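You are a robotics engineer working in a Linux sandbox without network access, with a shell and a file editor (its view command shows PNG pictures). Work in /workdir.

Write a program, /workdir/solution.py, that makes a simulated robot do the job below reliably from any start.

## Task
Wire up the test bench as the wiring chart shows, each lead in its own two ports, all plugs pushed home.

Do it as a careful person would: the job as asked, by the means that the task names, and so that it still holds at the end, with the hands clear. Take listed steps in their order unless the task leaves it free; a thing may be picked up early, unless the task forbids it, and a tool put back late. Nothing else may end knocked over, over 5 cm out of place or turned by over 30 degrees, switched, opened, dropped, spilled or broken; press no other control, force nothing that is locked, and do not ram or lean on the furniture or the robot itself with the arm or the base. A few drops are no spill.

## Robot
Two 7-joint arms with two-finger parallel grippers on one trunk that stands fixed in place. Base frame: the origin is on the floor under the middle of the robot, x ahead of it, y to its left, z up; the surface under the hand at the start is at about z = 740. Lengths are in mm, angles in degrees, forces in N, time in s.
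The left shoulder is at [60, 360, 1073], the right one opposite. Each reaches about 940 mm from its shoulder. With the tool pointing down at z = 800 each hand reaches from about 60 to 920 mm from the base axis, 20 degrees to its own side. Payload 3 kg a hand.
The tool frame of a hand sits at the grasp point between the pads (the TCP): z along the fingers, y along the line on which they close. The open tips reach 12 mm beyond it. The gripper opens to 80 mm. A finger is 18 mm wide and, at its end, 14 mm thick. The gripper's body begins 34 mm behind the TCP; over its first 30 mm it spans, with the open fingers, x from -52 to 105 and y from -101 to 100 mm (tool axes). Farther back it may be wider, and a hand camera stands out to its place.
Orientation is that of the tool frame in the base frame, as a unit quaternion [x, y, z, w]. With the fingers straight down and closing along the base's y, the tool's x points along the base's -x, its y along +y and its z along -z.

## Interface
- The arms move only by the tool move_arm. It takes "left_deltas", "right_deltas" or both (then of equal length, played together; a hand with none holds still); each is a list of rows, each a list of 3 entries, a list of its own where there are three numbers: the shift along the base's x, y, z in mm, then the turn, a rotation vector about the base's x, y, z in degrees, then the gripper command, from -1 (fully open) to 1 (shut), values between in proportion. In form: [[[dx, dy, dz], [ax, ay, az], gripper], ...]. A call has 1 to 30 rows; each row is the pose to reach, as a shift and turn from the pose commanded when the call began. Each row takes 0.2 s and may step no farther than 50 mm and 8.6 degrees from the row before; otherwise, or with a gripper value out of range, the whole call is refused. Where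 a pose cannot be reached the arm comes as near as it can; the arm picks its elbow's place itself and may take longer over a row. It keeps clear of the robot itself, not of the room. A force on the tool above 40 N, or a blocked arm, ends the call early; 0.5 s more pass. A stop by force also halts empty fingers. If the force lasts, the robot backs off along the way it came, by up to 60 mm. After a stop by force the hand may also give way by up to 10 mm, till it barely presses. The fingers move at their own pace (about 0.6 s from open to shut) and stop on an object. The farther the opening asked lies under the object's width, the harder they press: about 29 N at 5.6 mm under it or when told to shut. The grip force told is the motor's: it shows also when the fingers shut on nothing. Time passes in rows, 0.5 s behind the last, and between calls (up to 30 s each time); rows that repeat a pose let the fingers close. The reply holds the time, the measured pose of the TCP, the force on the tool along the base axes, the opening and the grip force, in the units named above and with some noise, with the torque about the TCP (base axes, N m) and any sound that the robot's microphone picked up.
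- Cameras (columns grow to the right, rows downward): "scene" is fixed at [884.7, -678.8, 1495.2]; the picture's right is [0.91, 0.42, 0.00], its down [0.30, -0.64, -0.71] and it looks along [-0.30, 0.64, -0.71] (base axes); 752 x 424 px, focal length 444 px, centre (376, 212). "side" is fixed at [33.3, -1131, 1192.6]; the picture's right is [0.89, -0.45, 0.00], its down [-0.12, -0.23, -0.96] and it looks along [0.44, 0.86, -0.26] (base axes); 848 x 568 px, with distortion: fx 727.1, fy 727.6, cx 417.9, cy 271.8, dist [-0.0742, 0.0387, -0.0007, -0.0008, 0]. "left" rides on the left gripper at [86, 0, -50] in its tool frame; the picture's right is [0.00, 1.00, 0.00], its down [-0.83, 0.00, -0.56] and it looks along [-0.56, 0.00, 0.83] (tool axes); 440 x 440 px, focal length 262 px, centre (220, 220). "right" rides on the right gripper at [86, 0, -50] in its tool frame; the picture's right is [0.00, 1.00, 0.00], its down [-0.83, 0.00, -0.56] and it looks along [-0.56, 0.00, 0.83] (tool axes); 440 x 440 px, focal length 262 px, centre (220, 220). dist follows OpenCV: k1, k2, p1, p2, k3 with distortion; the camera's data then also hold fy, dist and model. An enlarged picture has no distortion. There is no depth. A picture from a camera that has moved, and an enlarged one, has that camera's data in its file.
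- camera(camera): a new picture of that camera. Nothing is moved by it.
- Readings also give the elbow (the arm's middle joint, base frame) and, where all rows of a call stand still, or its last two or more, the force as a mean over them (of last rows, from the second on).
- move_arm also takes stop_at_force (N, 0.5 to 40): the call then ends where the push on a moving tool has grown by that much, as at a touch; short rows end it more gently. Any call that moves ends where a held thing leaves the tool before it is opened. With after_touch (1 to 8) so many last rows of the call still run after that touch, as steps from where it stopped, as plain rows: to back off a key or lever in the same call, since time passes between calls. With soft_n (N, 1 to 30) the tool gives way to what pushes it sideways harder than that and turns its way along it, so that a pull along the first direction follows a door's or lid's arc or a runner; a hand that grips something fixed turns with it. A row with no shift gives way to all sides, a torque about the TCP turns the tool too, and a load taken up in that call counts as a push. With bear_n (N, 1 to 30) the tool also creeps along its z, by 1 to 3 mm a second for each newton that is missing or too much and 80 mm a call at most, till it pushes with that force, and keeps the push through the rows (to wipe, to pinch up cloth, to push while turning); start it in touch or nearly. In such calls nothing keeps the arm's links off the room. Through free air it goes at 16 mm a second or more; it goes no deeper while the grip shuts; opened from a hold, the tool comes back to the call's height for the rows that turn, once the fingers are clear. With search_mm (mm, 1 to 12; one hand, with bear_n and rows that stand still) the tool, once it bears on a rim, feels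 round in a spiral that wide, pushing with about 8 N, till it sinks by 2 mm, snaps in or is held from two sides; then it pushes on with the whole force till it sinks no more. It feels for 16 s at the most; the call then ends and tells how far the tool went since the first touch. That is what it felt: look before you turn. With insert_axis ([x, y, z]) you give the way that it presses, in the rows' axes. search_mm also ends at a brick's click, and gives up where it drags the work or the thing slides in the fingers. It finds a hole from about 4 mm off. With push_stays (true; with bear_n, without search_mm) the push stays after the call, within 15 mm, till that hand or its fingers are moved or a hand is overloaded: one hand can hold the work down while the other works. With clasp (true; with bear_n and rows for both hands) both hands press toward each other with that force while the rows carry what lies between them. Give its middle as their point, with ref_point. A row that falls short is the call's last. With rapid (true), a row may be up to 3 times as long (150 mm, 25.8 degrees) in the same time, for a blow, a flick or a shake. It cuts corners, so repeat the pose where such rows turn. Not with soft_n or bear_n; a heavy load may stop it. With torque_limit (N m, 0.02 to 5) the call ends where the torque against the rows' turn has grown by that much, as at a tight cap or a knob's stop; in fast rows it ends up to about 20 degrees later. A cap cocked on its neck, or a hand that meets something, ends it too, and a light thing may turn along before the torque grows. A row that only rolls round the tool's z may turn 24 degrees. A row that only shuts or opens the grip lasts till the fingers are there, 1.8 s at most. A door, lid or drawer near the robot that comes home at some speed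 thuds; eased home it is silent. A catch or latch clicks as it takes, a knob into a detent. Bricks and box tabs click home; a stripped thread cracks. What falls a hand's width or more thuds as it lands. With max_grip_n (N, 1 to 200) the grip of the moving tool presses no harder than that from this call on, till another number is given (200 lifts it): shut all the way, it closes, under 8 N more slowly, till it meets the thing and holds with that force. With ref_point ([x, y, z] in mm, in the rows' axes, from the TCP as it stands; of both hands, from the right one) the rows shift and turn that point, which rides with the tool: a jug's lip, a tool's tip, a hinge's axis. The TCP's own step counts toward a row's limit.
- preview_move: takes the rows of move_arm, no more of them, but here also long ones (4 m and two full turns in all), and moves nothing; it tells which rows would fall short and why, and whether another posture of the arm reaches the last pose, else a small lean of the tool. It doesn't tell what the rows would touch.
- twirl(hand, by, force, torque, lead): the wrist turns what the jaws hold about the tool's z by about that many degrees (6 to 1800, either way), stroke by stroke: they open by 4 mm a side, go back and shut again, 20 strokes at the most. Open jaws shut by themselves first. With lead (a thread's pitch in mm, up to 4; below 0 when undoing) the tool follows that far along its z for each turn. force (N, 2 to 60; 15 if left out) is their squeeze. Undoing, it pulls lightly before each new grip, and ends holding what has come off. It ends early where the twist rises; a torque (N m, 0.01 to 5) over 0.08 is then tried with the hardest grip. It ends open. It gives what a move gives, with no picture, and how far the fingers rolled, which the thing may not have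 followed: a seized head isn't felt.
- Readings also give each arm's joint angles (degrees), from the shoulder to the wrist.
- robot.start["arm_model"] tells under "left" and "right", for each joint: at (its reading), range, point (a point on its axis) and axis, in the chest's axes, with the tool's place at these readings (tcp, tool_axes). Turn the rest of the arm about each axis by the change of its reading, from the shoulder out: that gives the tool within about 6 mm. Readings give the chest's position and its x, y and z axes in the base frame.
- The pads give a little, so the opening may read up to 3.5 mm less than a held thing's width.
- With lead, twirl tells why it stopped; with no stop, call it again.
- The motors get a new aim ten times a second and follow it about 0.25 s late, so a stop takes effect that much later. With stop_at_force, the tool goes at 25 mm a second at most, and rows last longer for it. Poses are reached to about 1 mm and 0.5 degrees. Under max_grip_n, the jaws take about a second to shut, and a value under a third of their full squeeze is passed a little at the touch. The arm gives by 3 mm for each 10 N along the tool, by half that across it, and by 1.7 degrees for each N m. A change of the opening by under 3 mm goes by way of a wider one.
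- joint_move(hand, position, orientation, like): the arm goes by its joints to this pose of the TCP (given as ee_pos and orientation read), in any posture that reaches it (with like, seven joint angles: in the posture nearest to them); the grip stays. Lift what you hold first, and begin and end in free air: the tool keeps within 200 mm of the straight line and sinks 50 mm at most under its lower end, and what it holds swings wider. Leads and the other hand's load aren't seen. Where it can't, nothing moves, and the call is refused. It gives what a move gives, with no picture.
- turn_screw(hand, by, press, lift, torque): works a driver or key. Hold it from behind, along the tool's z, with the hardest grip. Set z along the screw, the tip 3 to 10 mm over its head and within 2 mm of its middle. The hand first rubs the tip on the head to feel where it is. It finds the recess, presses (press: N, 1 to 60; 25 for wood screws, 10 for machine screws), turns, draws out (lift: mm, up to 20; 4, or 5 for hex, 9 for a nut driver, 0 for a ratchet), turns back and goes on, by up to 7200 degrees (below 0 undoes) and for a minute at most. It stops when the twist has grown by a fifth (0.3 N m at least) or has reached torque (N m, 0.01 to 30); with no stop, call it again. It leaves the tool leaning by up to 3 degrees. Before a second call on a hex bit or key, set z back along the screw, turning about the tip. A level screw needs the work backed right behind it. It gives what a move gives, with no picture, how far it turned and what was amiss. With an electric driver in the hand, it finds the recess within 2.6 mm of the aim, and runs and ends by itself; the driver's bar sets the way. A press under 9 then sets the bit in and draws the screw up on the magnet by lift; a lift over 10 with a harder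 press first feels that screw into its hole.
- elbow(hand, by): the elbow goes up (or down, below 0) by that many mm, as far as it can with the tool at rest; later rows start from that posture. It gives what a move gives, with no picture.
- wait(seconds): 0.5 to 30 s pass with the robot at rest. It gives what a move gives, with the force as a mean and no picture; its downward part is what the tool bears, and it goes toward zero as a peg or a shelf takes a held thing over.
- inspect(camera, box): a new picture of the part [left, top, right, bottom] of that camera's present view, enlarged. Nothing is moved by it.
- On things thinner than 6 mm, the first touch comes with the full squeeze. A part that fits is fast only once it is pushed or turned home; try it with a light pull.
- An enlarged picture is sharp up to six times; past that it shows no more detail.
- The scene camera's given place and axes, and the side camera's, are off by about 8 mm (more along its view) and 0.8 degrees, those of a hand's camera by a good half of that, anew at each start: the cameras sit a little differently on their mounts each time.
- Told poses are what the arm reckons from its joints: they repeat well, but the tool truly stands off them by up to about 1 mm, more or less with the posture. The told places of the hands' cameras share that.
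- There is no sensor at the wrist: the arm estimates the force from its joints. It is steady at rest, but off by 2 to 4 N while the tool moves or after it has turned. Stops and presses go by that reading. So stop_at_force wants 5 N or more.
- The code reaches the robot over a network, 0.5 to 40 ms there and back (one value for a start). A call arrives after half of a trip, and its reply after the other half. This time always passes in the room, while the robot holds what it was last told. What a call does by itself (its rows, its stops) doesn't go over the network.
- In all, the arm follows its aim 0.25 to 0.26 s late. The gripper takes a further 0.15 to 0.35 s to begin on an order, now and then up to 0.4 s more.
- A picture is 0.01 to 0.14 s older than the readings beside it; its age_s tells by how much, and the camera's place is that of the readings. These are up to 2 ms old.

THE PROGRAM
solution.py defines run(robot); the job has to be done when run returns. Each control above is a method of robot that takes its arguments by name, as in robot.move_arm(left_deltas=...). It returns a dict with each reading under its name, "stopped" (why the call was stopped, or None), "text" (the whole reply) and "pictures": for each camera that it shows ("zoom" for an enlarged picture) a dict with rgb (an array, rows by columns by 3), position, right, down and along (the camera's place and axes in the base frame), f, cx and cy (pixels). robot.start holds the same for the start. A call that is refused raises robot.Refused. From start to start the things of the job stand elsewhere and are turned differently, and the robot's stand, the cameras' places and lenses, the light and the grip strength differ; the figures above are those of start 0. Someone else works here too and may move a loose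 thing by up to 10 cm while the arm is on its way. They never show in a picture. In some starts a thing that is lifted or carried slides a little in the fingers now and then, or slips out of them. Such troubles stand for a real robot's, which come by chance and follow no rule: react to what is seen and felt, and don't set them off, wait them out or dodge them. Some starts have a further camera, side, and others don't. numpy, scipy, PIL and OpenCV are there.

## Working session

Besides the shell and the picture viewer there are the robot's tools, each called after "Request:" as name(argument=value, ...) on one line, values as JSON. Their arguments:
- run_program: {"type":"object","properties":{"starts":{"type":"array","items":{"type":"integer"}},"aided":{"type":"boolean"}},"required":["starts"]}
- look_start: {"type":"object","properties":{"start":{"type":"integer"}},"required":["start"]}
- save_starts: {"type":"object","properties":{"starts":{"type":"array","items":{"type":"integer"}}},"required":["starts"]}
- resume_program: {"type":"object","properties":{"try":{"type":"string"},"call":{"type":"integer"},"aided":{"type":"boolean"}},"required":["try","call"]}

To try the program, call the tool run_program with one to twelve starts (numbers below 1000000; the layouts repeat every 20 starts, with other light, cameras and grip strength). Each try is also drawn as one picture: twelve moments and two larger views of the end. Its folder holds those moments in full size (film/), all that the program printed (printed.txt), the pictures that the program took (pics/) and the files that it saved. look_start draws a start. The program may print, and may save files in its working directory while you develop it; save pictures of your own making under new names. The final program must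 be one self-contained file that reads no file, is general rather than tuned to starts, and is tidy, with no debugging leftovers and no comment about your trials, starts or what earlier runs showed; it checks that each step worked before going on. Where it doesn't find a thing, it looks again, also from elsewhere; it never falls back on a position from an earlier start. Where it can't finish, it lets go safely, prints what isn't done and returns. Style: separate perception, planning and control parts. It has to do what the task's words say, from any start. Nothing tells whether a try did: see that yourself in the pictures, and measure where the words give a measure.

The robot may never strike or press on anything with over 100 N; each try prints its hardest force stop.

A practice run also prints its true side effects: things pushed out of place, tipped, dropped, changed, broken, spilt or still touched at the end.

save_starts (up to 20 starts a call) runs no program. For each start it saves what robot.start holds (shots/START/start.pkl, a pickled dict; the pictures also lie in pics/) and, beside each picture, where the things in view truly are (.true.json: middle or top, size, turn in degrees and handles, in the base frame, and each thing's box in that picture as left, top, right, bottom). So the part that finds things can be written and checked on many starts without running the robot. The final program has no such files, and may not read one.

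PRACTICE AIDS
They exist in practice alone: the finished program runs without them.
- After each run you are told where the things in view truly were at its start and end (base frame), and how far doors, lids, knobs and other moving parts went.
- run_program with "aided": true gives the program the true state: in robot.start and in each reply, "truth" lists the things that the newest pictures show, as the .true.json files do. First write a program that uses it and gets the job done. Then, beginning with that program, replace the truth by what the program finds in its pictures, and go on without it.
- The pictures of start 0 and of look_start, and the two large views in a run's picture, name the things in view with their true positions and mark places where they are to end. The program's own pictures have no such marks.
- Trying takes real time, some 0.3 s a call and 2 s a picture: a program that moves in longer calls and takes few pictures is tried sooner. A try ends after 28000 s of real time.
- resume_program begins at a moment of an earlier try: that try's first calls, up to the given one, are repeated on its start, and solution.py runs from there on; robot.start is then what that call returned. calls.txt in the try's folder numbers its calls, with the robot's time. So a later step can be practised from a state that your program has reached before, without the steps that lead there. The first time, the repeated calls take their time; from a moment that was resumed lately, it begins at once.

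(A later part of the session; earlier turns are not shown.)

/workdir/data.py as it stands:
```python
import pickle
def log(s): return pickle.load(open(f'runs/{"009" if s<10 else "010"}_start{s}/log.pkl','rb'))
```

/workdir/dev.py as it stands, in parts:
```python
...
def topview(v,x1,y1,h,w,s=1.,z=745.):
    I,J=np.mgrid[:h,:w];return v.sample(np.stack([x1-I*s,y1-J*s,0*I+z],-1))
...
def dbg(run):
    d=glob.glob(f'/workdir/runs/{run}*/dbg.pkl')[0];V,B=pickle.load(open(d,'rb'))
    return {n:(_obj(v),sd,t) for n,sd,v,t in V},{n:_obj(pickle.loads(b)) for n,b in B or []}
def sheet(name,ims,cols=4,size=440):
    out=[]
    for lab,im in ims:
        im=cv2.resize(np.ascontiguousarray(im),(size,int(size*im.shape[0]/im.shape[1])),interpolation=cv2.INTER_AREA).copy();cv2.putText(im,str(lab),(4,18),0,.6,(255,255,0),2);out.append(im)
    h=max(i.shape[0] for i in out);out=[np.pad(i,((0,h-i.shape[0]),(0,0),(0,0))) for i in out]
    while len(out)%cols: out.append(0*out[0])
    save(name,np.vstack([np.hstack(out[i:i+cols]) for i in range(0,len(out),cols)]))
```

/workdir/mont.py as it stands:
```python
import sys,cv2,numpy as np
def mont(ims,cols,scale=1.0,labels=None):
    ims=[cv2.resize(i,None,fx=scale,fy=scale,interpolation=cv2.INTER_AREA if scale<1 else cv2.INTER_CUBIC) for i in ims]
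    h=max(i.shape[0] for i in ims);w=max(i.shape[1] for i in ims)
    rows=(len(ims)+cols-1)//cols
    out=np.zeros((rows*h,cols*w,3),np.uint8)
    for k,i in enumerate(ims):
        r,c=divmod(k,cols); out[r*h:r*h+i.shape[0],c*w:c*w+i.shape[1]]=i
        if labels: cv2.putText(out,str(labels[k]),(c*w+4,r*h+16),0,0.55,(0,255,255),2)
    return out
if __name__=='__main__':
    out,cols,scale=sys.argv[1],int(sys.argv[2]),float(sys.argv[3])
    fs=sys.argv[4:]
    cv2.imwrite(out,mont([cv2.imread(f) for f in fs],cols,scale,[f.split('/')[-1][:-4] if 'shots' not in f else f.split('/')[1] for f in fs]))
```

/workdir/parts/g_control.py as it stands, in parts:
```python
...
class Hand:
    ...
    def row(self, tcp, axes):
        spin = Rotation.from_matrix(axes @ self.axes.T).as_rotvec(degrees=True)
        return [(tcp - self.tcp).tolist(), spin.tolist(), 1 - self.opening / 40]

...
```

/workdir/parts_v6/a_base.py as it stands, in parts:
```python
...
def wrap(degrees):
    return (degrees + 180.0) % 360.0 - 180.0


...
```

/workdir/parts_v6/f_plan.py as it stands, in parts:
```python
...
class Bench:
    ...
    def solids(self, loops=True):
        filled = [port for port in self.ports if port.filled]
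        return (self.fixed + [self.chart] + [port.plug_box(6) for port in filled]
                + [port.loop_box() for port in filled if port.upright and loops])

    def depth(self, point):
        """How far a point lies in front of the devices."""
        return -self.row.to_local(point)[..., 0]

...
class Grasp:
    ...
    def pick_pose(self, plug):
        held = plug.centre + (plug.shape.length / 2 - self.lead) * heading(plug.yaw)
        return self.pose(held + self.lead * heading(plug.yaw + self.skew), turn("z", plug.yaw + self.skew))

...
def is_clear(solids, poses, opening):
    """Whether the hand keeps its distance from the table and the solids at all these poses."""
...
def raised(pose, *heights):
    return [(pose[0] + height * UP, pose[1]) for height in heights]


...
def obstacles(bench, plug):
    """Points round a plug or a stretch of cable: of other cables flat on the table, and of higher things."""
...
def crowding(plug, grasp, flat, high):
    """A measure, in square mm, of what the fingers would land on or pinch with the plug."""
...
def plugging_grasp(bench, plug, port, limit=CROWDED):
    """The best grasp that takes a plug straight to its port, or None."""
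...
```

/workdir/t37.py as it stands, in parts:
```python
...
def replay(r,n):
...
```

```bash
cd /workdir && ls runs/021_start136 && python3 lg.py 021_start136
```

```text
calls.txt
dbg.pkl
film
film.png
log.txt
pics
printed.txt
solution.py
41:- 59:+ 
74 IN- blaa 668,199 #0 |-49° s.77 |OK l40 l18.5 f0.3 w9.9 |87 HEARD: POP |88 short joint 6 at its end (1 is at the  |laid 599,220
93:IN+ 110:LO 125:HI 140:1 
156 2 grea 556,-315 #0 PRE |-26° s.84 |OK p0 l13 f1.1 w15.2 |laid 598,-307
169:2 184:A 199:B 215:3 230:C 
245 IN- blaa 635,215 #1 |-24° s.80 |OK p20 l6 f4.9 w9.1 |laid 618,175
260 IN- blaa 620,177 #2 |-15° s.86 |OK p20 l6 f1.4 w9.9 |laid 597,148
274 + reda 599,164 #1 PRE |8° s.87 |OK p20 l6 f0.9 w9.9 |touch |laid 585,200
287 IN- blaa 590,187 #3 |-19° s.85 |OK p0 l6 f0.4 w9.9 |touch |laid 573,151
300 + reda 575,173 #2 PRE |15° s.93 |OK p0 l13 f1.6 w9.9 |touch |laid 588,211
313 IN- blaa 588,197 #4 |-26° s.83 |OK p0 l13 f0.6 w9.9 |touch |laid 558,155
326 IN- blaa 571,154 #5 |-17° s.83 |OK p0 l6 f0.4 w9.9 |334 FORCE40 |laid 554,121
339 IN- blaa 579,120 #6 |-36° s.76 |OK p0 l6 f1.0 w9.9 |laid 654,130
352 V yela 650,-136 #0 PRE |-15° s.90 |OK p0 l13 f1.4 w9.9 |laid 567,-75
366:COM 387:V 
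405 IN- blaa 646,130 #7 |-13° s.78 |OK p20 l6 f1.7 w9.9 |laid 628,112
420 IN- blaa 628,115 #8 |-19° s.76 |OK p0 l13 f1.6 w9.9 |laid 547,183
433:IN- 
450 + reda 698,159 #3 |45° s.93 |OK cable@570,124 f0.0 w1.9 |laid 528,230
467 + reda 599,160 #4 |-4° s.91 |OK cable@502,208 f0.9 w1.9 |laid 637,299
482 + reda 616,191 #5 |-47° s.92 |OK cable@592,259 f0.6 w2.3 |491 HEARD: POP, POP |laid 468,141 |m499 supply -:None |m503 tester IN-:None |506 short |m507 |m510 |m512
512 - blaa 616,217 #2 PRE
```

```bash
cd /workdir && cat dev.py t33.py t31.py sv.py; ls -la runs/021_start136/dbg.pkl; ls runs/021_start136/pics | head -100 | tr '\n' ' '; sed -n '/^\[74 /,/^\[93 /p' runs/021_start136/log.txt | cut -c1-260
```

```text
import glob,pickle,sys,time
for _f in sorted(glob.glob('/workdir/parts/*.py')): exec(compile(open(_f).read(),_f,'exec'))
from data import log
from mont import mont
np.set_printoptions(suppress=True,precision=2,linewidth=200)
def views(s):
    L=log(s);M=pickle.load(open('/workdir/mounts.pkl','rb'));out=[]
    for l in L:
        sd=l['side'];B=[make_view(x['pic'],0).tcp-np.array(x['st'][sd+'_ee_pos']) for x in L if x['side']==sd]
        out.append(make_view(l['pic'],l['st'][sd+'_width'],M[2*s+(sd=='right')],np.median(B,0)))
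    return out
def topview(v,x1,y1,h,w,s=1.,z=745.):
    I,J=np.mgrid[:h,:w];return v.sample(np.stack([x1-I*s,y1-J*s,0*I+z],-1))
def save(n,im): cv2.imwrite(f'/workdir/v/{n}.png',np.ascontiguousarray(im[...,::-1] if im.ndim==3 else im))
def _obj(o):
    if isinstance(o,(list,tuple)): return type(o)(_obj(x) for x in o)
    if isinstance(o,dict):
        if '_cls' in o:
            c=globals()[o['_cls']];r=c.__new__(c);r.__dict__.update({k:_obj(v) for k,v in o.items() if k!='_cls'});return r
        return {k:_obj(v) for k,v in o.items()}
    return o
def dbg(run):
    d=glob.glob(f'/workdir/runs/{run}*/dbg.pkl')[0];V,B=pickle.load(open(d,'rb'))
    return {n:(_obj(v),sd,t) for n,sd,v,t in V},{n:_obj(pickle.loads(b)) for n,b in B or []}
def sheet(name,ims,cols=4,size=440):
    out=[]
    for lab,im in ims:
        im=cv2.resize(np.ascontiguousarray(im),(size,int(size*im.shape[0]/im.shape[1])),interpolation=cv2.INTER_AREA).copy();cv2.putText(im,str(lab),(4,18),0,.6,(255,255,0),2);out.append(im)
    h=max(i.shape[0] for i in out);out=[np.pad(i,((0,h-i.shape[0]),(0,0),(0,0))) for i in out]
    while len(out)%cols: out.append(0*out[0])
    save(name,np.vstack([np.hstack(out[i:i+cols]) for i in range(0,len(out),cols)]))
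# overview before each given step, as a top map (row frame aligned), with the hand's real picture
exec(open('/workdir/dev.py').read())
ims=[]
for a in sys.argv[1:]:
    r,ns=a.split(':');V,B=dbg(r)
    for n in map(int,ns.split(',')):
        k=max(k for k in V if k<=n);v=V[k][0];b=B[min(B)]
        ims.append((f'{r[9:]}:{k}',topview(v,b.row.origin[0]+50,v.eye[1]+190,340,380).copy()))
sheet('a',ims,4,380)
# close looks of logged steps with the present planner's choice drawn
exec(open('/workdir/dev.py').read())
import re
ims=[]
for a in sys.argv[1:]:
    r,n=a.split(':');n=int(n);V,B=dbg(r);L=open(f'runs/{r}/log.txt').read()
    b=B[n];m=re.search(rf'\[{n} t\d+\] STEP (.*?) (plain|leaning) \w+/\w \[(.*?)\]',L)
    port=next(p for p in b.ports if p.name==m[1]);c=np.r_[[float(x) for x in m[3].split()],745]
    k=min(k for k in V if k>n);v=V[k][0];b.take_in(v,c,vec(95,95),.5)
    im=topview(v,c[0]+90,c[1]+90,360,360,.5).copy()
    near=[(p,q) for p,q in pair_up(b,b.open_ports()) if q.colour==port.colour and np.linalg.norm(p.centre-c)<35]
    lab=f'{r[9:]}:{n} {port.name.split()[1]}'
    if near:
        p,q=min(near,key=lambda m:np.linalg.norm(m[0].centre-c));g=p.score>0 and plugging_grasp(b,p,q)
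        ch=(p,g) if g else shifting_grasp(b,p,q);lab+=' dir' if g else ' shift'
        if ch:
            t,ax=ch[1].pick_pose(ch[0]);h=ch[1].opening/2
            for s in (1,-1):
                P=Frame(t,ch[0].yaw+ch[1].skew).to_base([(-9,s*h,0),(9,s*h,0),(9,s*(h+14),0),(-9,s*(h+14),0)])
                cv2.polylines(im,[np.c_[c[1]+90-P[:,1],c[0]+90-P[:,0]].__mul__(2).astype(np.int32)],True,(255,0,255),1)
    ims.append((lab,im))
sheet('a',ims,4,330)
exec(open('/workdir/dev.py').read())
V,B=dbg(sys.argv[1])
if len(sys.argv)==2: print(list(V));sys.exit()
ns=[min(V,key=lambda k:abs(k-int(a))) for a in sys.argv[2:]]
sheet('sv',[(n,V[n][0].rgb) for n in ns],4 if len(ns)>6 else 3,400 if len(ns)>6 else 500)
-rw-r--r-- 1 agent agent 57229020 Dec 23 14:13 runs/021_start136/dbg.pkl
000_left.json 000_left.png 000_right.json 000_right.png 000_scene.json 000_scene.png 000_side.json 000_side.png 004_right.json 004_right.png 006_zoom.json 006_zoom.png 008_zoom.json 008_zoom.png 013_left.json 013_left.png 015_zoom.json 015_zoom.png 018_zoom.json 018_zoom.png 022_left.json 022_left.png 024_left.json 024_left.png 025_zoom.json 025_zoom.png 028_zoom.json 028_zoom.png 031_zoom.json 031_zoom.png 033_zoom.json 033_zoom.png 037_zoom.json 037_zoom.png 040_zoom.json 040_zoom.png 042_right.json 042_right.png 045_right.json 045_right.png 049_left.json 049_left.png 051_left.json 051_left.png 057_zoom.json 057_zoom.png 075_left.json 075_left.png 077_zoom.json 077_zoom.png 093_left.json 093_left.png 098_zoom.json 098_zoom.png 101_zoom.json 101_zoom.png 116_left.json 116_left.png 121_zoom.json 121_zoom.png 136_left.json 136_left.png 138_zoom.json 138_zoom.png 153_left.json 153_left.png 155_zoom.json 155_zoom.png 170_left.json 170_left.png 173_zoom.json 173_zoom.png 188_right.json 188_right.png 190_zoom.json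 190_zoom.png 202_right.json 202_right.png 204_zoom.json 204_zoom.png 219_right.json 219_right.png 221_zoom.json 221_zoom.png 235_right.json 235_right.png 237_zoom.json 237_zoom.png 252_right.json 252_right.png 254_zoom.json 254_zoom.png 268_right.json 268_right.png 270_zoom.json 270_zoom.png 285_right.json 285_right.png 288_zoom.json 288_zoom.png [74 t137] STEP tester IN- leaning black/a [668.3 199.1] -49 s0.59 try 0  j [-29. -12.  44. 149. -99.   4. -65.] loose 12 / 12 real253 cpu27
[78 t145] close_look black/a [668.4 200.1] -49 s0.77 
[86 t164] close_on True banana leaning tilt40 lead18.5 floor0.3 gap3.5 skew0 at [700.3 229.8] shut9.9
[87 t167]   ~ move_arm heard: pop
[88 t168]   ~ move_arm left hand out of reach, approached as far as the arm can: row 3 (row 3: joint 6 at its end (1 is at the shoulder); short by 3.0 mm and 0.0 degrees)
[91 t172] lay_down [599.3 220.2 849.4]
[93 t174] STEP tester IN+ plain red/a [580.4  98. ] -43 s0.77 try 0  j [ 134.   22.  -99.  160.   24.  -11. -163.] loose 12 / 13 real302 cpu33
```

```bash
cd /workdir && python3 lg.py 021_start123; echo ------; python3 lg.py 021_start127
```

```text
41:- 
60 IN- blaa 621,448 #0 PRE |19° s.89 |OK p0 l13 f1.3 w9.5 |laid 639,388
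75:+ 92:IN- 109:IN+ 126:LO 141:HI 156:1 172:B 187:C 
202 2 grea 559,-124 #0 PRE |32° s.87 |OK p0 l13 f0.6 w15.0 |laid 629,-112
215 3 oraa 689,-141 #0 PRE |13° s.89 |OK p0 l13 f0.4 w15.0 |laid 648,-202
228:A 244:2 259:3 
274 COM blua 697,172 #0 PRE |-45° s.90 |touch |OK cable@566,201 f3.3 w1.2 |laid 488,193
291:V 
311 COM blua 643,231 #1 |71° s.82 |OK p0 l13 f1.0 w9.8 |laid 537,172
327 COM blua 571,212 #2 |38° s.86 |OK cable@541,186 f2.7 w2.5 |laid 469,190
341 COM blua 511,196 #3 |58° s.89 |OK l45 l19.0 f1.7 w10.0 |354 went[3.3, -0.5, -4] |357 went[-5.9, 2.5, -2] |FAIL [-19.8 -6.2 4.3] w9.8 |laid 489,119
368 COM blua 526,113 #4 |-52° s.79 |OK p0 l6 f3.0 w9.5 |laid 525,165
384 COM blua 525,164 #5 |-43° s.81 |392 stopped in row 1 (left hand): the held thing left the tool; |OK l45 l22.0 f2.4 w9.2 |400 went[1.2, 3.1, -4] |403 went[-10.3, -0.9, -9] |FAIL [-23.7 -0.2 9.4] w9.2 |touch |laid 486,115
414 COM blua 534,135 #6 awk |39° s.80 |OK p0 l13 f4.8 w9.5 |laid 508,145
430 COM blua 533,152 #7 |21° s.74 |OK p0 l13 f5.1 w9.5 |laid 508,110
444 COM blua 535,118 #8 |8° s.75 |OK p0 l6 f0.8 w9.8 |laid 515,119
457 COM blua 531,126 #9 |4° s.76 |462 HEARD: THUD  |OK p0 l28 f4.6 w6.0 |laid 494,107
470 COM blua 530,130 #10 |45° s.87 |OK p0 l28 f4.6 w9.5 |laid 494,149
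483 COM blua 528,151 #11 |30° s.88 |OK l45 l19.0 f0.3 w9.8 |IN |m510 |m512 |m514 |m517 |m519 |519 RESULT filled 14 attempts 28 real1919

------
41 IN- blaa 716,322 #0 PRE |28° s.87 |OK cable@659,297 f0.2 w1.9 |laid 566,315
56 IN- blaa 716,322 #1 PRE |28° s.87
60:- 77:+ 94:IN- 109:IN+ 126:LO 141:2 157:3 
172 C orac 709,-388 #0 |15° s.67 |touch |no p0 l13.5 f6.8 w14.8
183:B 
198 C orac 709,-388 #1 awk |15° s.67 |no p0 l28 f1.1 w0.0
208 C orac 709,-388 #2 awk |15° s.67 |OK cable@639,-326 f0.3 w1.1 |laid 548,-338
223 V yela 602,3 #0 PRE |-17° s.88 |OK p0 l21 f0.8 w9.9 |laid 540,33
237:A 253:1 268:C 283:HI 300:COM 
320 V yela 556,33 #1 |-45° s.89 |OK l45 l19.0 f0.6 w9.5 |331 went[-0.7, 0.4, -5] |334 went[0.9, 1.1, -4] |FAIL [-20.4 -1.5 0.4] w9.5 |laid 496,63
345 V yela 518,59 #2 |7° s.78 |OK p0 l6 f0.8 w9.9 |laid 555,89
361 V yela 574,105 #3 |-137° s.85 |OK p20 l13 f4.8 w9.1 |laid 518,96
375 V yela 523,104 #4 |-99° s.84 |touch |OK p0 l21 f3.6 w9.1 |laid 508,89
389 V yela 511,84 #5 |-92° s.90 |OK p0 l13 f0.9 w9.9 |laid 508,64
402 V yela 512,66 #6 |-90° s.90 |OK p0 l6 f1.2 w9.5 |laid 508,88
415 V yela 511,96 #7 |-92° s.89 |OK cable@520,141 f0.5 w2.7 |laid 478,140
428 V yela 495,108 #8 |-109° s.87 |OK p0 l13 f1.3 w9.5 |laid 507,56
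441 V yela 511,56 #9 |-90° s.88 |no cable@550,125 f0.9 w0.0
453 V yela 568,133 #10 |-176° s.80 |OK p0 l21 f0.7 w9.5 |laid 509,120
466 V yela 509,113 #11 |-103° s.88 |no cable@546,164 f0.6 w0.0
478 V yela 516,117 #12 |-120° s.89 |touch |no cable@570,157 f3.4 w0.0
491 V yela 512,116 #13 |-112° s.81 |OK cable@530,152 f0.6 w1.9 |laid 492,83
504 V yela 497,43 #14 |-88° s.88 |OK p0 l6 f0.5 w9.9 |laid 515,63
517 V yela 513,64 #15 |-62° s.90 |OK l45 l19.0 f1.8 w9.9 |IN |m544 |m546 |m548 |m551 |m553 |553 RESULT filled 14 attempts 34 real1769
```

```bash
cd /workdir && python3 t33.py 021_start136:41,59,74,93,245,260,274,300,326,339,405,433,450,467,482,512
```

```text
(no output)
```

View /workdir/v/a.png

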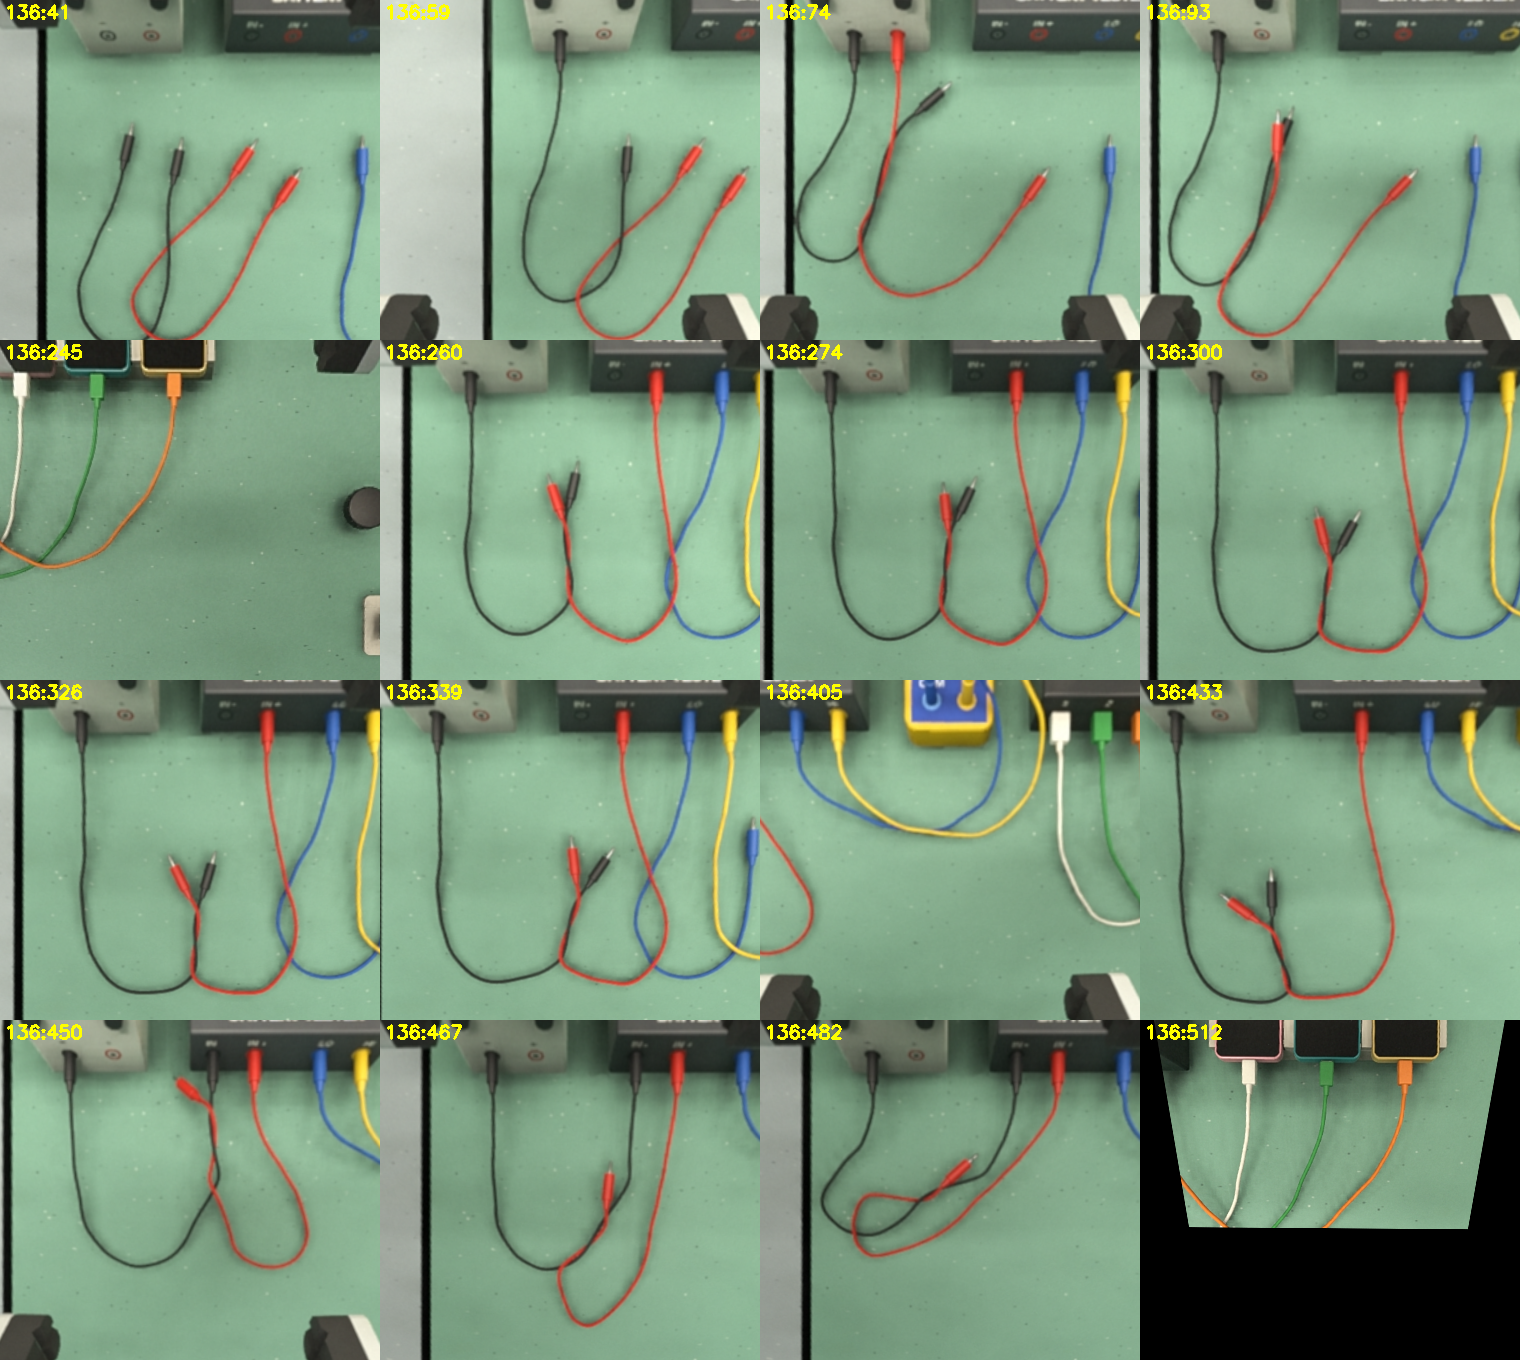

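```bash
cd /workdir && cat > t43.py <<'E'
# enlarged top maps round a point: RUN n:x,y ...
exec(open('/workdir/dev.py').read())
V,B=dbg(sys.argv[1]);ims=[]
for a in sys.argv[2:]:
    n,xy=a.split(':');n=int(n);x,y=map(float,xy.split(','))
    k=min(V,key=lambda k:abs(k-n));v=V[k][0]
    ims.append((k,topview(v,x+90,y+70,600,466,.3,743.).copy()))
sheet('a',ims,3,466)
E
python3 t43.py 021_start136 63:520,230 78:600,240 249:570,220 264:560,200 330:530,170 343:520,160; python3 - <<'E'
exec(open('/workdir/dev.py').read())
V,B=dbg('021_start136');print(list(V))
E
```

```text
[18, 20, 21, 23, 25, 27, 30, 32, 34, 36, 39, 41, 45, 59, 61, 74, 78, 80, 93, 97, 110, 112, 125, 127, 140, 143, 156, 158, 169, 171, 184, 186, 199, 201, 215, 217, 230, 232, 245, 248, 260, 262, 274, 276, 287, 289, 300, 302, 313, 315, 326, 328, 339, 341, 352, 355, 366, 371, 387, 389, 405, 409, 420, 422, 433, 437, 450, 454, 456, 467, 469, 471, 482, 484, 486, 497, 499, 501, 503, 505, 507, 510, 512]
```

View /workdir/v/a.png

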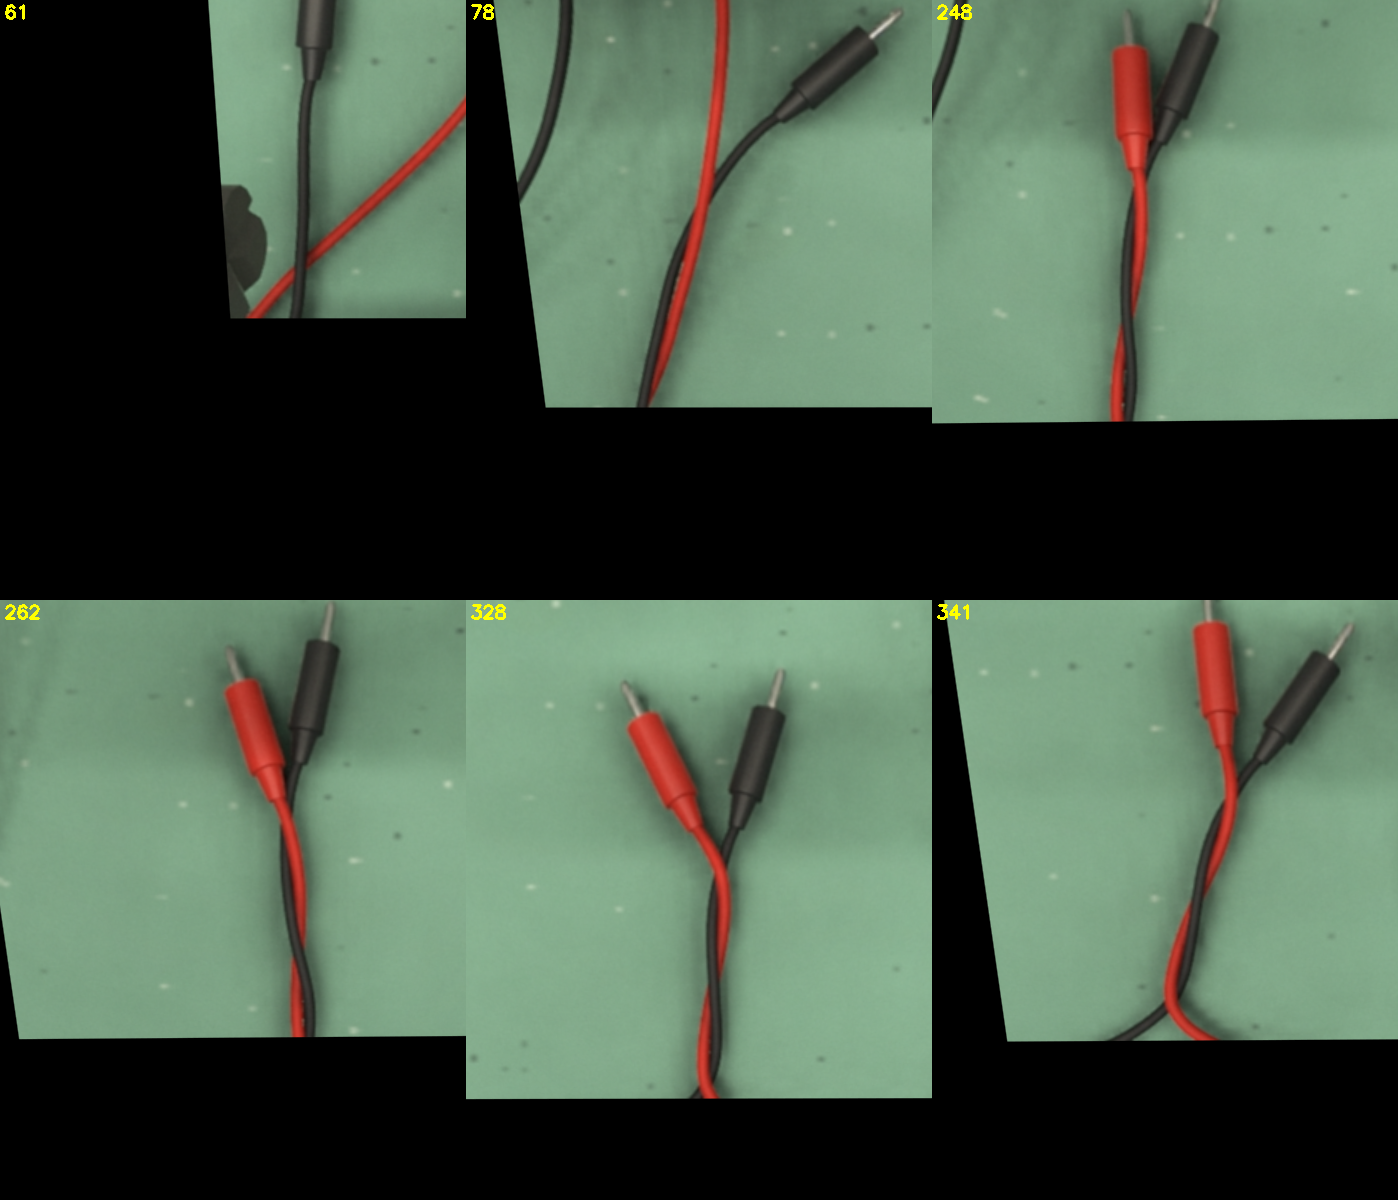

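```bash
cd /workdir && cat t37.py t40.py; cat parts/c_bench.py | sed -n 1,75p
```

```text
# list the cheapest clear shifting grasps at a step (after its close look)
exec(open('/workdir/dev.py').read())
def replay(r,n):
    V,B=dbg(r);b=B[n];nxt=min([k for k in B if k>n]+[9999])
    import re
    line=[l for l in open(glob.glob(f'/workdir/runs/{r}*/log.txt')[0]) if l.startswith(f'[{n} ') and 'STEP' in l][0]
    m=re.search(r'STEP (.*) (plain|leaning) (\w+)/(\w) \[(.*?)\]',line);port=[p for p in b.ports if p.name==m[1]][0];at=vec(*m[5].split(),745)
    ks=[k for k in sorted(V) if n<k<=nxt and V[k][0].f>300]
    b.take_in(V[ks[0]][0],at,vec(95,95),.5)
    plug=min([p for p,q in pair_up(b,b.open_ports()) if p.colour==m[3]],key=lambda p:np.linalg.norm(p.centre-at))
    return b,plug,port,V[ks[0]][0]
if __name__=='__main__':
  for a in sys.argv[1:]:
    r,ns=a.split(':')
    for n in map(int,ns.split(',')):
        b,plug,port,v=replay(r,n);print(r,n,plug.centre,plug.yaw,'depth',b.depth(plug.centre))
        _bg=best_grasp
        def best_grasp(bench,choices,limit,*k):
            around={p:obstacles(bench,p) for p in {p for _,p,_ in choices}}
            rows=sorted([(e+crowding(p,g,*around[p]),e,p,g) for e,p,g in choices],key=lambda t:t[0]);cnt={}
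            for c,e,p,g in rows:
                for loops in (True,False):
                    if cnt.get((p.kind,loops),0)<2 and is_clear(bench.solids(loops),raised(g.pick_pose(p),0,15,30,50,75),g.opening):
                        cnt[p.kind,loops]=cnt.get((p.kind,loops),0)+1;print(f'  {c:.0f} e{e:.0f} loops{loops} {p.kind} {p.centre[:2]} tilt{g.tilt} lead{g.lead} floor{g.floor} gap{g.gap} skew{g.skew}');break
            return None
        shifting_grasp(b,plug,port);best_grasp=_bg
exec(open('/workdir/t37.py').read().split("if __name__")[0])
for a in sys.argv[1:]:
    r,ns=a.split(':')
    for n in map(int,ns.split(',')):
        b,plug,port,v=replay(r,n);ch=shifting_grasp(b,plug,port);e=ch and endangered_port(b,*ch)
        print(r,n,ch and (ch[0].kind,ch[0].centre,ch[1]),e and e.name)

# ----------------------------------------------------------------------------------------------
# Perception: the devices
# ----------------------------------------------------------------------------------------------

# A device's frame has its origin under the middle of its front, x into it, y left, z as the base.
# A face is its plane ("front", or the height of a top), its extent and its paint, back to front:
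# ("rect", colour, y, half width, from, to) or ("disc", colour, y, middle, radius).
DARK, GREY, LIGHT, MAT = (35, 35, 35), (65, 68, 68), (195, 195, 185), (100, 135, 113)
RED, BLUE, YELLOW = (170, 50, 42), (55, 85, 165), (205, 175, 50)


def socket(colour, inner, y):
    return [("disc", colour, y, 770, 7.5), ("disc", inner, y, 770, 4.6), ("disc", DARK, y, 770, 2.3)]


def usb_socket(y):
    return [("rect", (120, 125, 120), y, 7.5, 765.2, 772.8), ("rect", DARK, y, 6.3, 766.4, 771.6),
            ("rect", (110, 115, 110), y, 1.6, 780.5, 787.5)]


def phone(colour, y):
    return [("rect", colour, y, 30, 0, 130), ("rect", DARK, y, 27.3, 3, 127),
            ("rect", (230, 230, 220), y, 18.7, 49, 92), ("rect", (160, 160, 155), y, 11, 57, 84)]


@dataclass
class Device:
    name: str
    hand: str
    row_y: float
    plane: object
    extent: tuple
    paint: list
    solids: list
    ports: list


DEVICES = [
    Device("supply", "left", 300, "front", (42, 750, 858),
           [("rect", LIGHT, 0, 47, 740, 862), ("rect", (45, 70, 50), 0, 35, 833, 854),
            ("disc", GREY, 32, 817, 8), ("disc", GREY, -32, 817, 8)]
           + socket(DARK, LIGHT, 20) + socket(RED, LIGHT, -20),
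           [((0, -48, 740), (140, 48, 863)), ((-13, -41, 811), (0, 41, 829))],
           [("supply -", "banana", (0, 20, 770)), ("supply +", "banana", (0, -20, 770))]),
    Device("tester", "left", 120, "front", (82, 752, 780),
           [("rect", GREY, 0, 88, 740, 797)] + socket(DARK, (90, 92, 92), 68)
           + socket(RED, (90, 92, 92), 30) + socket(BLUE, (90, 92, 92), -30)
           + socket(YELLOW, (90, 92, 92), -68),
           [((0, -89, 740), (90, 89, 798)), ((35, -60, 798), (82, 60, 809))],
           [("tester IN-", "banana", (0, 68, 770)), ("tester IN+", "banana", (0, 30, 770)),
            ("tester LO", "banana", (0, -30, 770)), ("tester HI", "banana", (0, -68, 770))]),
    Device("meter", "left", -50, 772.0, (39, -13, 142),
           [("rect", YELLOW, 0, 40, -14, 143), ("rect", BLUE, 0, 34.5, -9.5, 138),
            ("rect", (175, 185, 160), 0, 28, 98, 130), ("disc", GREY, 0, 61, 20.5),
            ("disc", (115, 160, 215), 16, 11, 8.5), ("disc", YELLOW, -16, 11, 8.5),
            ("disc", DARK, 16, 11, 2.3), ("disc", DARK, -16, 11, 2.3)],
           [((-18, -42, 740), (145, 42, 772.5)), ((39, -22, 772), (83, 22, 788))],
           [("meter COM", "banana", (11, 16, 772)), ("meter V", "banana", (11, -16, 772))]),
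    Device("charger", "right", -190, "front", (55, 756, 790),
           [("rect", (45, 50, 48), 0, 59, 740, 793)] + usb_socket(38) + usb_socket(0) + usb_socket(-38),
           [((0, -60, 740), (70, 60, 795))],
           [("charger 1", "usb-a", (0, 38, 769)), ("charger 2", "usb-a", (0, 0, 769)),
            ("charger 3", "usb-a", (0, -38, 769))]),
    Device("phones", "right", -390, 773.5, (100, 0, 100),
           [("rect", (160, 158, 148), 0, 105, -10, 140)] + phone((200, 145, 160), 70)
           + phone((50, 130, 135), 0) + phone((195, 175, 100), -70),
           [((0, -107, 740), (145, 107, 777))],
           [("phone A", "usb-c", (0, 70, 769)), ("phone B", "usb-c", (0, 0, 769)),
            ("phone C", "usb-c", (0, -70, 769))])]


@dataclass
class Frame:
    """A place on the table and a turn about the vertical."""
```

```bash
cd /workdir && python3 t37.py 021_start136:74,245,260,326,339,405; cat > t44.py <<'E'
# why no direct grasp: cheapest direct grasps, clear or not
exec(open('/workdir/t37.py').read().split("if __name__")[0])
for a in sys.argv[1:]:
    r,ns=a.split(':')
    for n in map(int,ns.split(',')):
        b,plug,port,v=replay(r,n);print(r,n,port.name,plug.centre,f'yaw {wrap(plug.yaw-b.row.yaw):.0f} depth {b.depth(plug.centre):.0f}')
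        _bg=best_grasp
        def best_grasp(bench,choices,limit,*k):
            around={p:obstacles(bench,p) for p in {p for _,p,_ in choices}}
            rows=sorted([(e+crowding(p,g,*around[p]),e,p,g) for e,p,g in choices],key=lambda t:t[0]);first=True
            for c,e,p,g in rows:
                ok=is_clear(bench.solids(),raised(g.pick_pose(p),0,15,30,50,75),g.opening)
                if ok or first: print(f'  {c:.0f} e{e:.0f} clear{ok} tilt{g.tilt} lead{g.lead} floor{g.floor} gap{g.gap} skew{g.skew}')
                first=False
                if ok: break
        plugging_grasp(b,plug,port);best_grasp=_bg
E
python3 t44.py 021_start136:74,245,260,274,287,300,313,326,339,405,420,450,467
```

```text
021_start136 74 [668.31 200.09 745.5 ] -49.0 depth 50.03740595103537
  91 e36 loopsTrue cable [563.   257.22] tilt0 lead9.0 floor0.3 gap7 skew0.0
  94 e38 loopsTrue cable [563.   257.22] tilt0 lead9.0 floor0.3 gap4.5 skew0.0
  105 e34 loopsFalse cable [570.95 255.73] tilt0 lead9.0 floor0.3 gap7 skew0.0
  108 e37 loopsFalse cable [570.95 255.73] tilt0 lead9.0 floor0.3 gap4.5 skew0.0
  110 e28 loopsTrue banana [668.31 200.09] tilt20 lead28 floor1.0 gap6 skew45
  113 e31 loopsTrue banana [668.31 200.09] tilt20 lead28 floor1.0 gap3.5 skew45
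  120 e38 loopsFalse banana [668.31 200.09] tilt20 lead28 floor4.3 gap6 skew45
  123 e41 loopsFalse banana [668.31 200.09] tilt20 lead28 floor4.3 gap3.5 skew45
021_start136 74 tester IN- [668.31 200.09 745.5 ] yaw -49 depth 50
  0 e0 clearFalse tilt40 lead18.5 floor1.0 gap6 skew0.0
021_start136 245 tester IN- [636.91 214.59 745.5 ] yaw -24 depth 81
  341 e2 clearTrue tilt40 lead18.5 floor1.0 gap3.5 skew0.0
021_start136 260 tester IN- [620.9 176.7 745.5] yaw -15 depth 97
  280 e2 clearTrue tilt40 lead18.5 floor1.0 gap3.5 skew0.0
021_start136 274 supply + [600.41 164.3  745.5 ] yaw 8 depth 118
  390 e13 clearTrue tilt40 lead25.5 floor1.0 gap3.5 skew-8.0
021_start136 287 tester IN- [591.31 185.8  745.5 ] yaw -19 depth 127
  445 e2 clearTrue tilt40 lead18.5 floor1.0 gap3.5 skew0.0
021_start136 300 supply + [576.91 172.8  745.5 ] yaw 15 depth 141
  132 e2 clearTrue tilt40 lead18.5 floor1.0 gap3.5 skew-0.0
021_start136 313 tester IN- [589.31 195.8  745.5 ] yaw -26 depth 129
  326 e2 clearTrue tilt40 lead18.5 floor1.0 gap3.5 skew0.0
021_start136 326 tester IN- [572.41 152.8  745.5 ] yaw -17 depth 146
  74 e2 clearTrue tilt40 lead18.5 floor1.0 gap3.5 skew0.0
021_start136 339 tester IN- [578.91 119.8  745.5 ] yaw -36 depth 139
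  126 e2 clearTrue tilt40 lead18.5 floor1.0 gap3.5 skew0.0
021_start136 405 tester IN- [647.  132.1 745.5] yaw -13 depth 71
  42 e2 clearTrue tilt40 lead18.5 floor1.0 gap3.5 skew0.0
021_start136 420 tester IN- [629.41 113.5  745.5 ] yaw -19 depth 89
  52 e2 clearTrue tilt40 lead18.5 floor1.0 gap3.5 skew0.0
021_start136 450 supply + [695.9 160.7 745.5] yaw 45 depth 22
  0 e0 clearFalse tilt40 lead18.5 floor1.0 gap6 skew-0.0
021_start136 467 supply + [600.8 160.2 745.5] yaw -4 depth 118
  84 e2 clearTrue tilt40 lead18.5 floor1.0 gap3.5 skew0.0Traceback (most recent call last):
  File "/workdir/t37.py", line 26, in <module>
    shifting_grasp(b,plug,port);best_grasp=_bg
    ~~~~~~~~~~~~~~^^^^^^^^^^^^^
  File "/workdir/parts/f_plan.py", line 384, in shifting_grasp
    return best_grasp(bench, choices, 4 * CROWDED) or best_grasp(bench, choices, np.inf, loops=False)
                                                      ~~~~~~~~~~^^^^^^^^^^^^^^^^^^^^^^^^^^^^^^^^^^^^^
TypeError: best_grasp() got an unexpected keyword argument 'loops'
```

```bash
cd /workdir && python3 t33.py 021_start127:223,300,320,345,361,375,389,415,441,453,504,517 021_start123:274,291,311,327,341,368,384,414,444,457,470,483
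```

```text
(no output)
```

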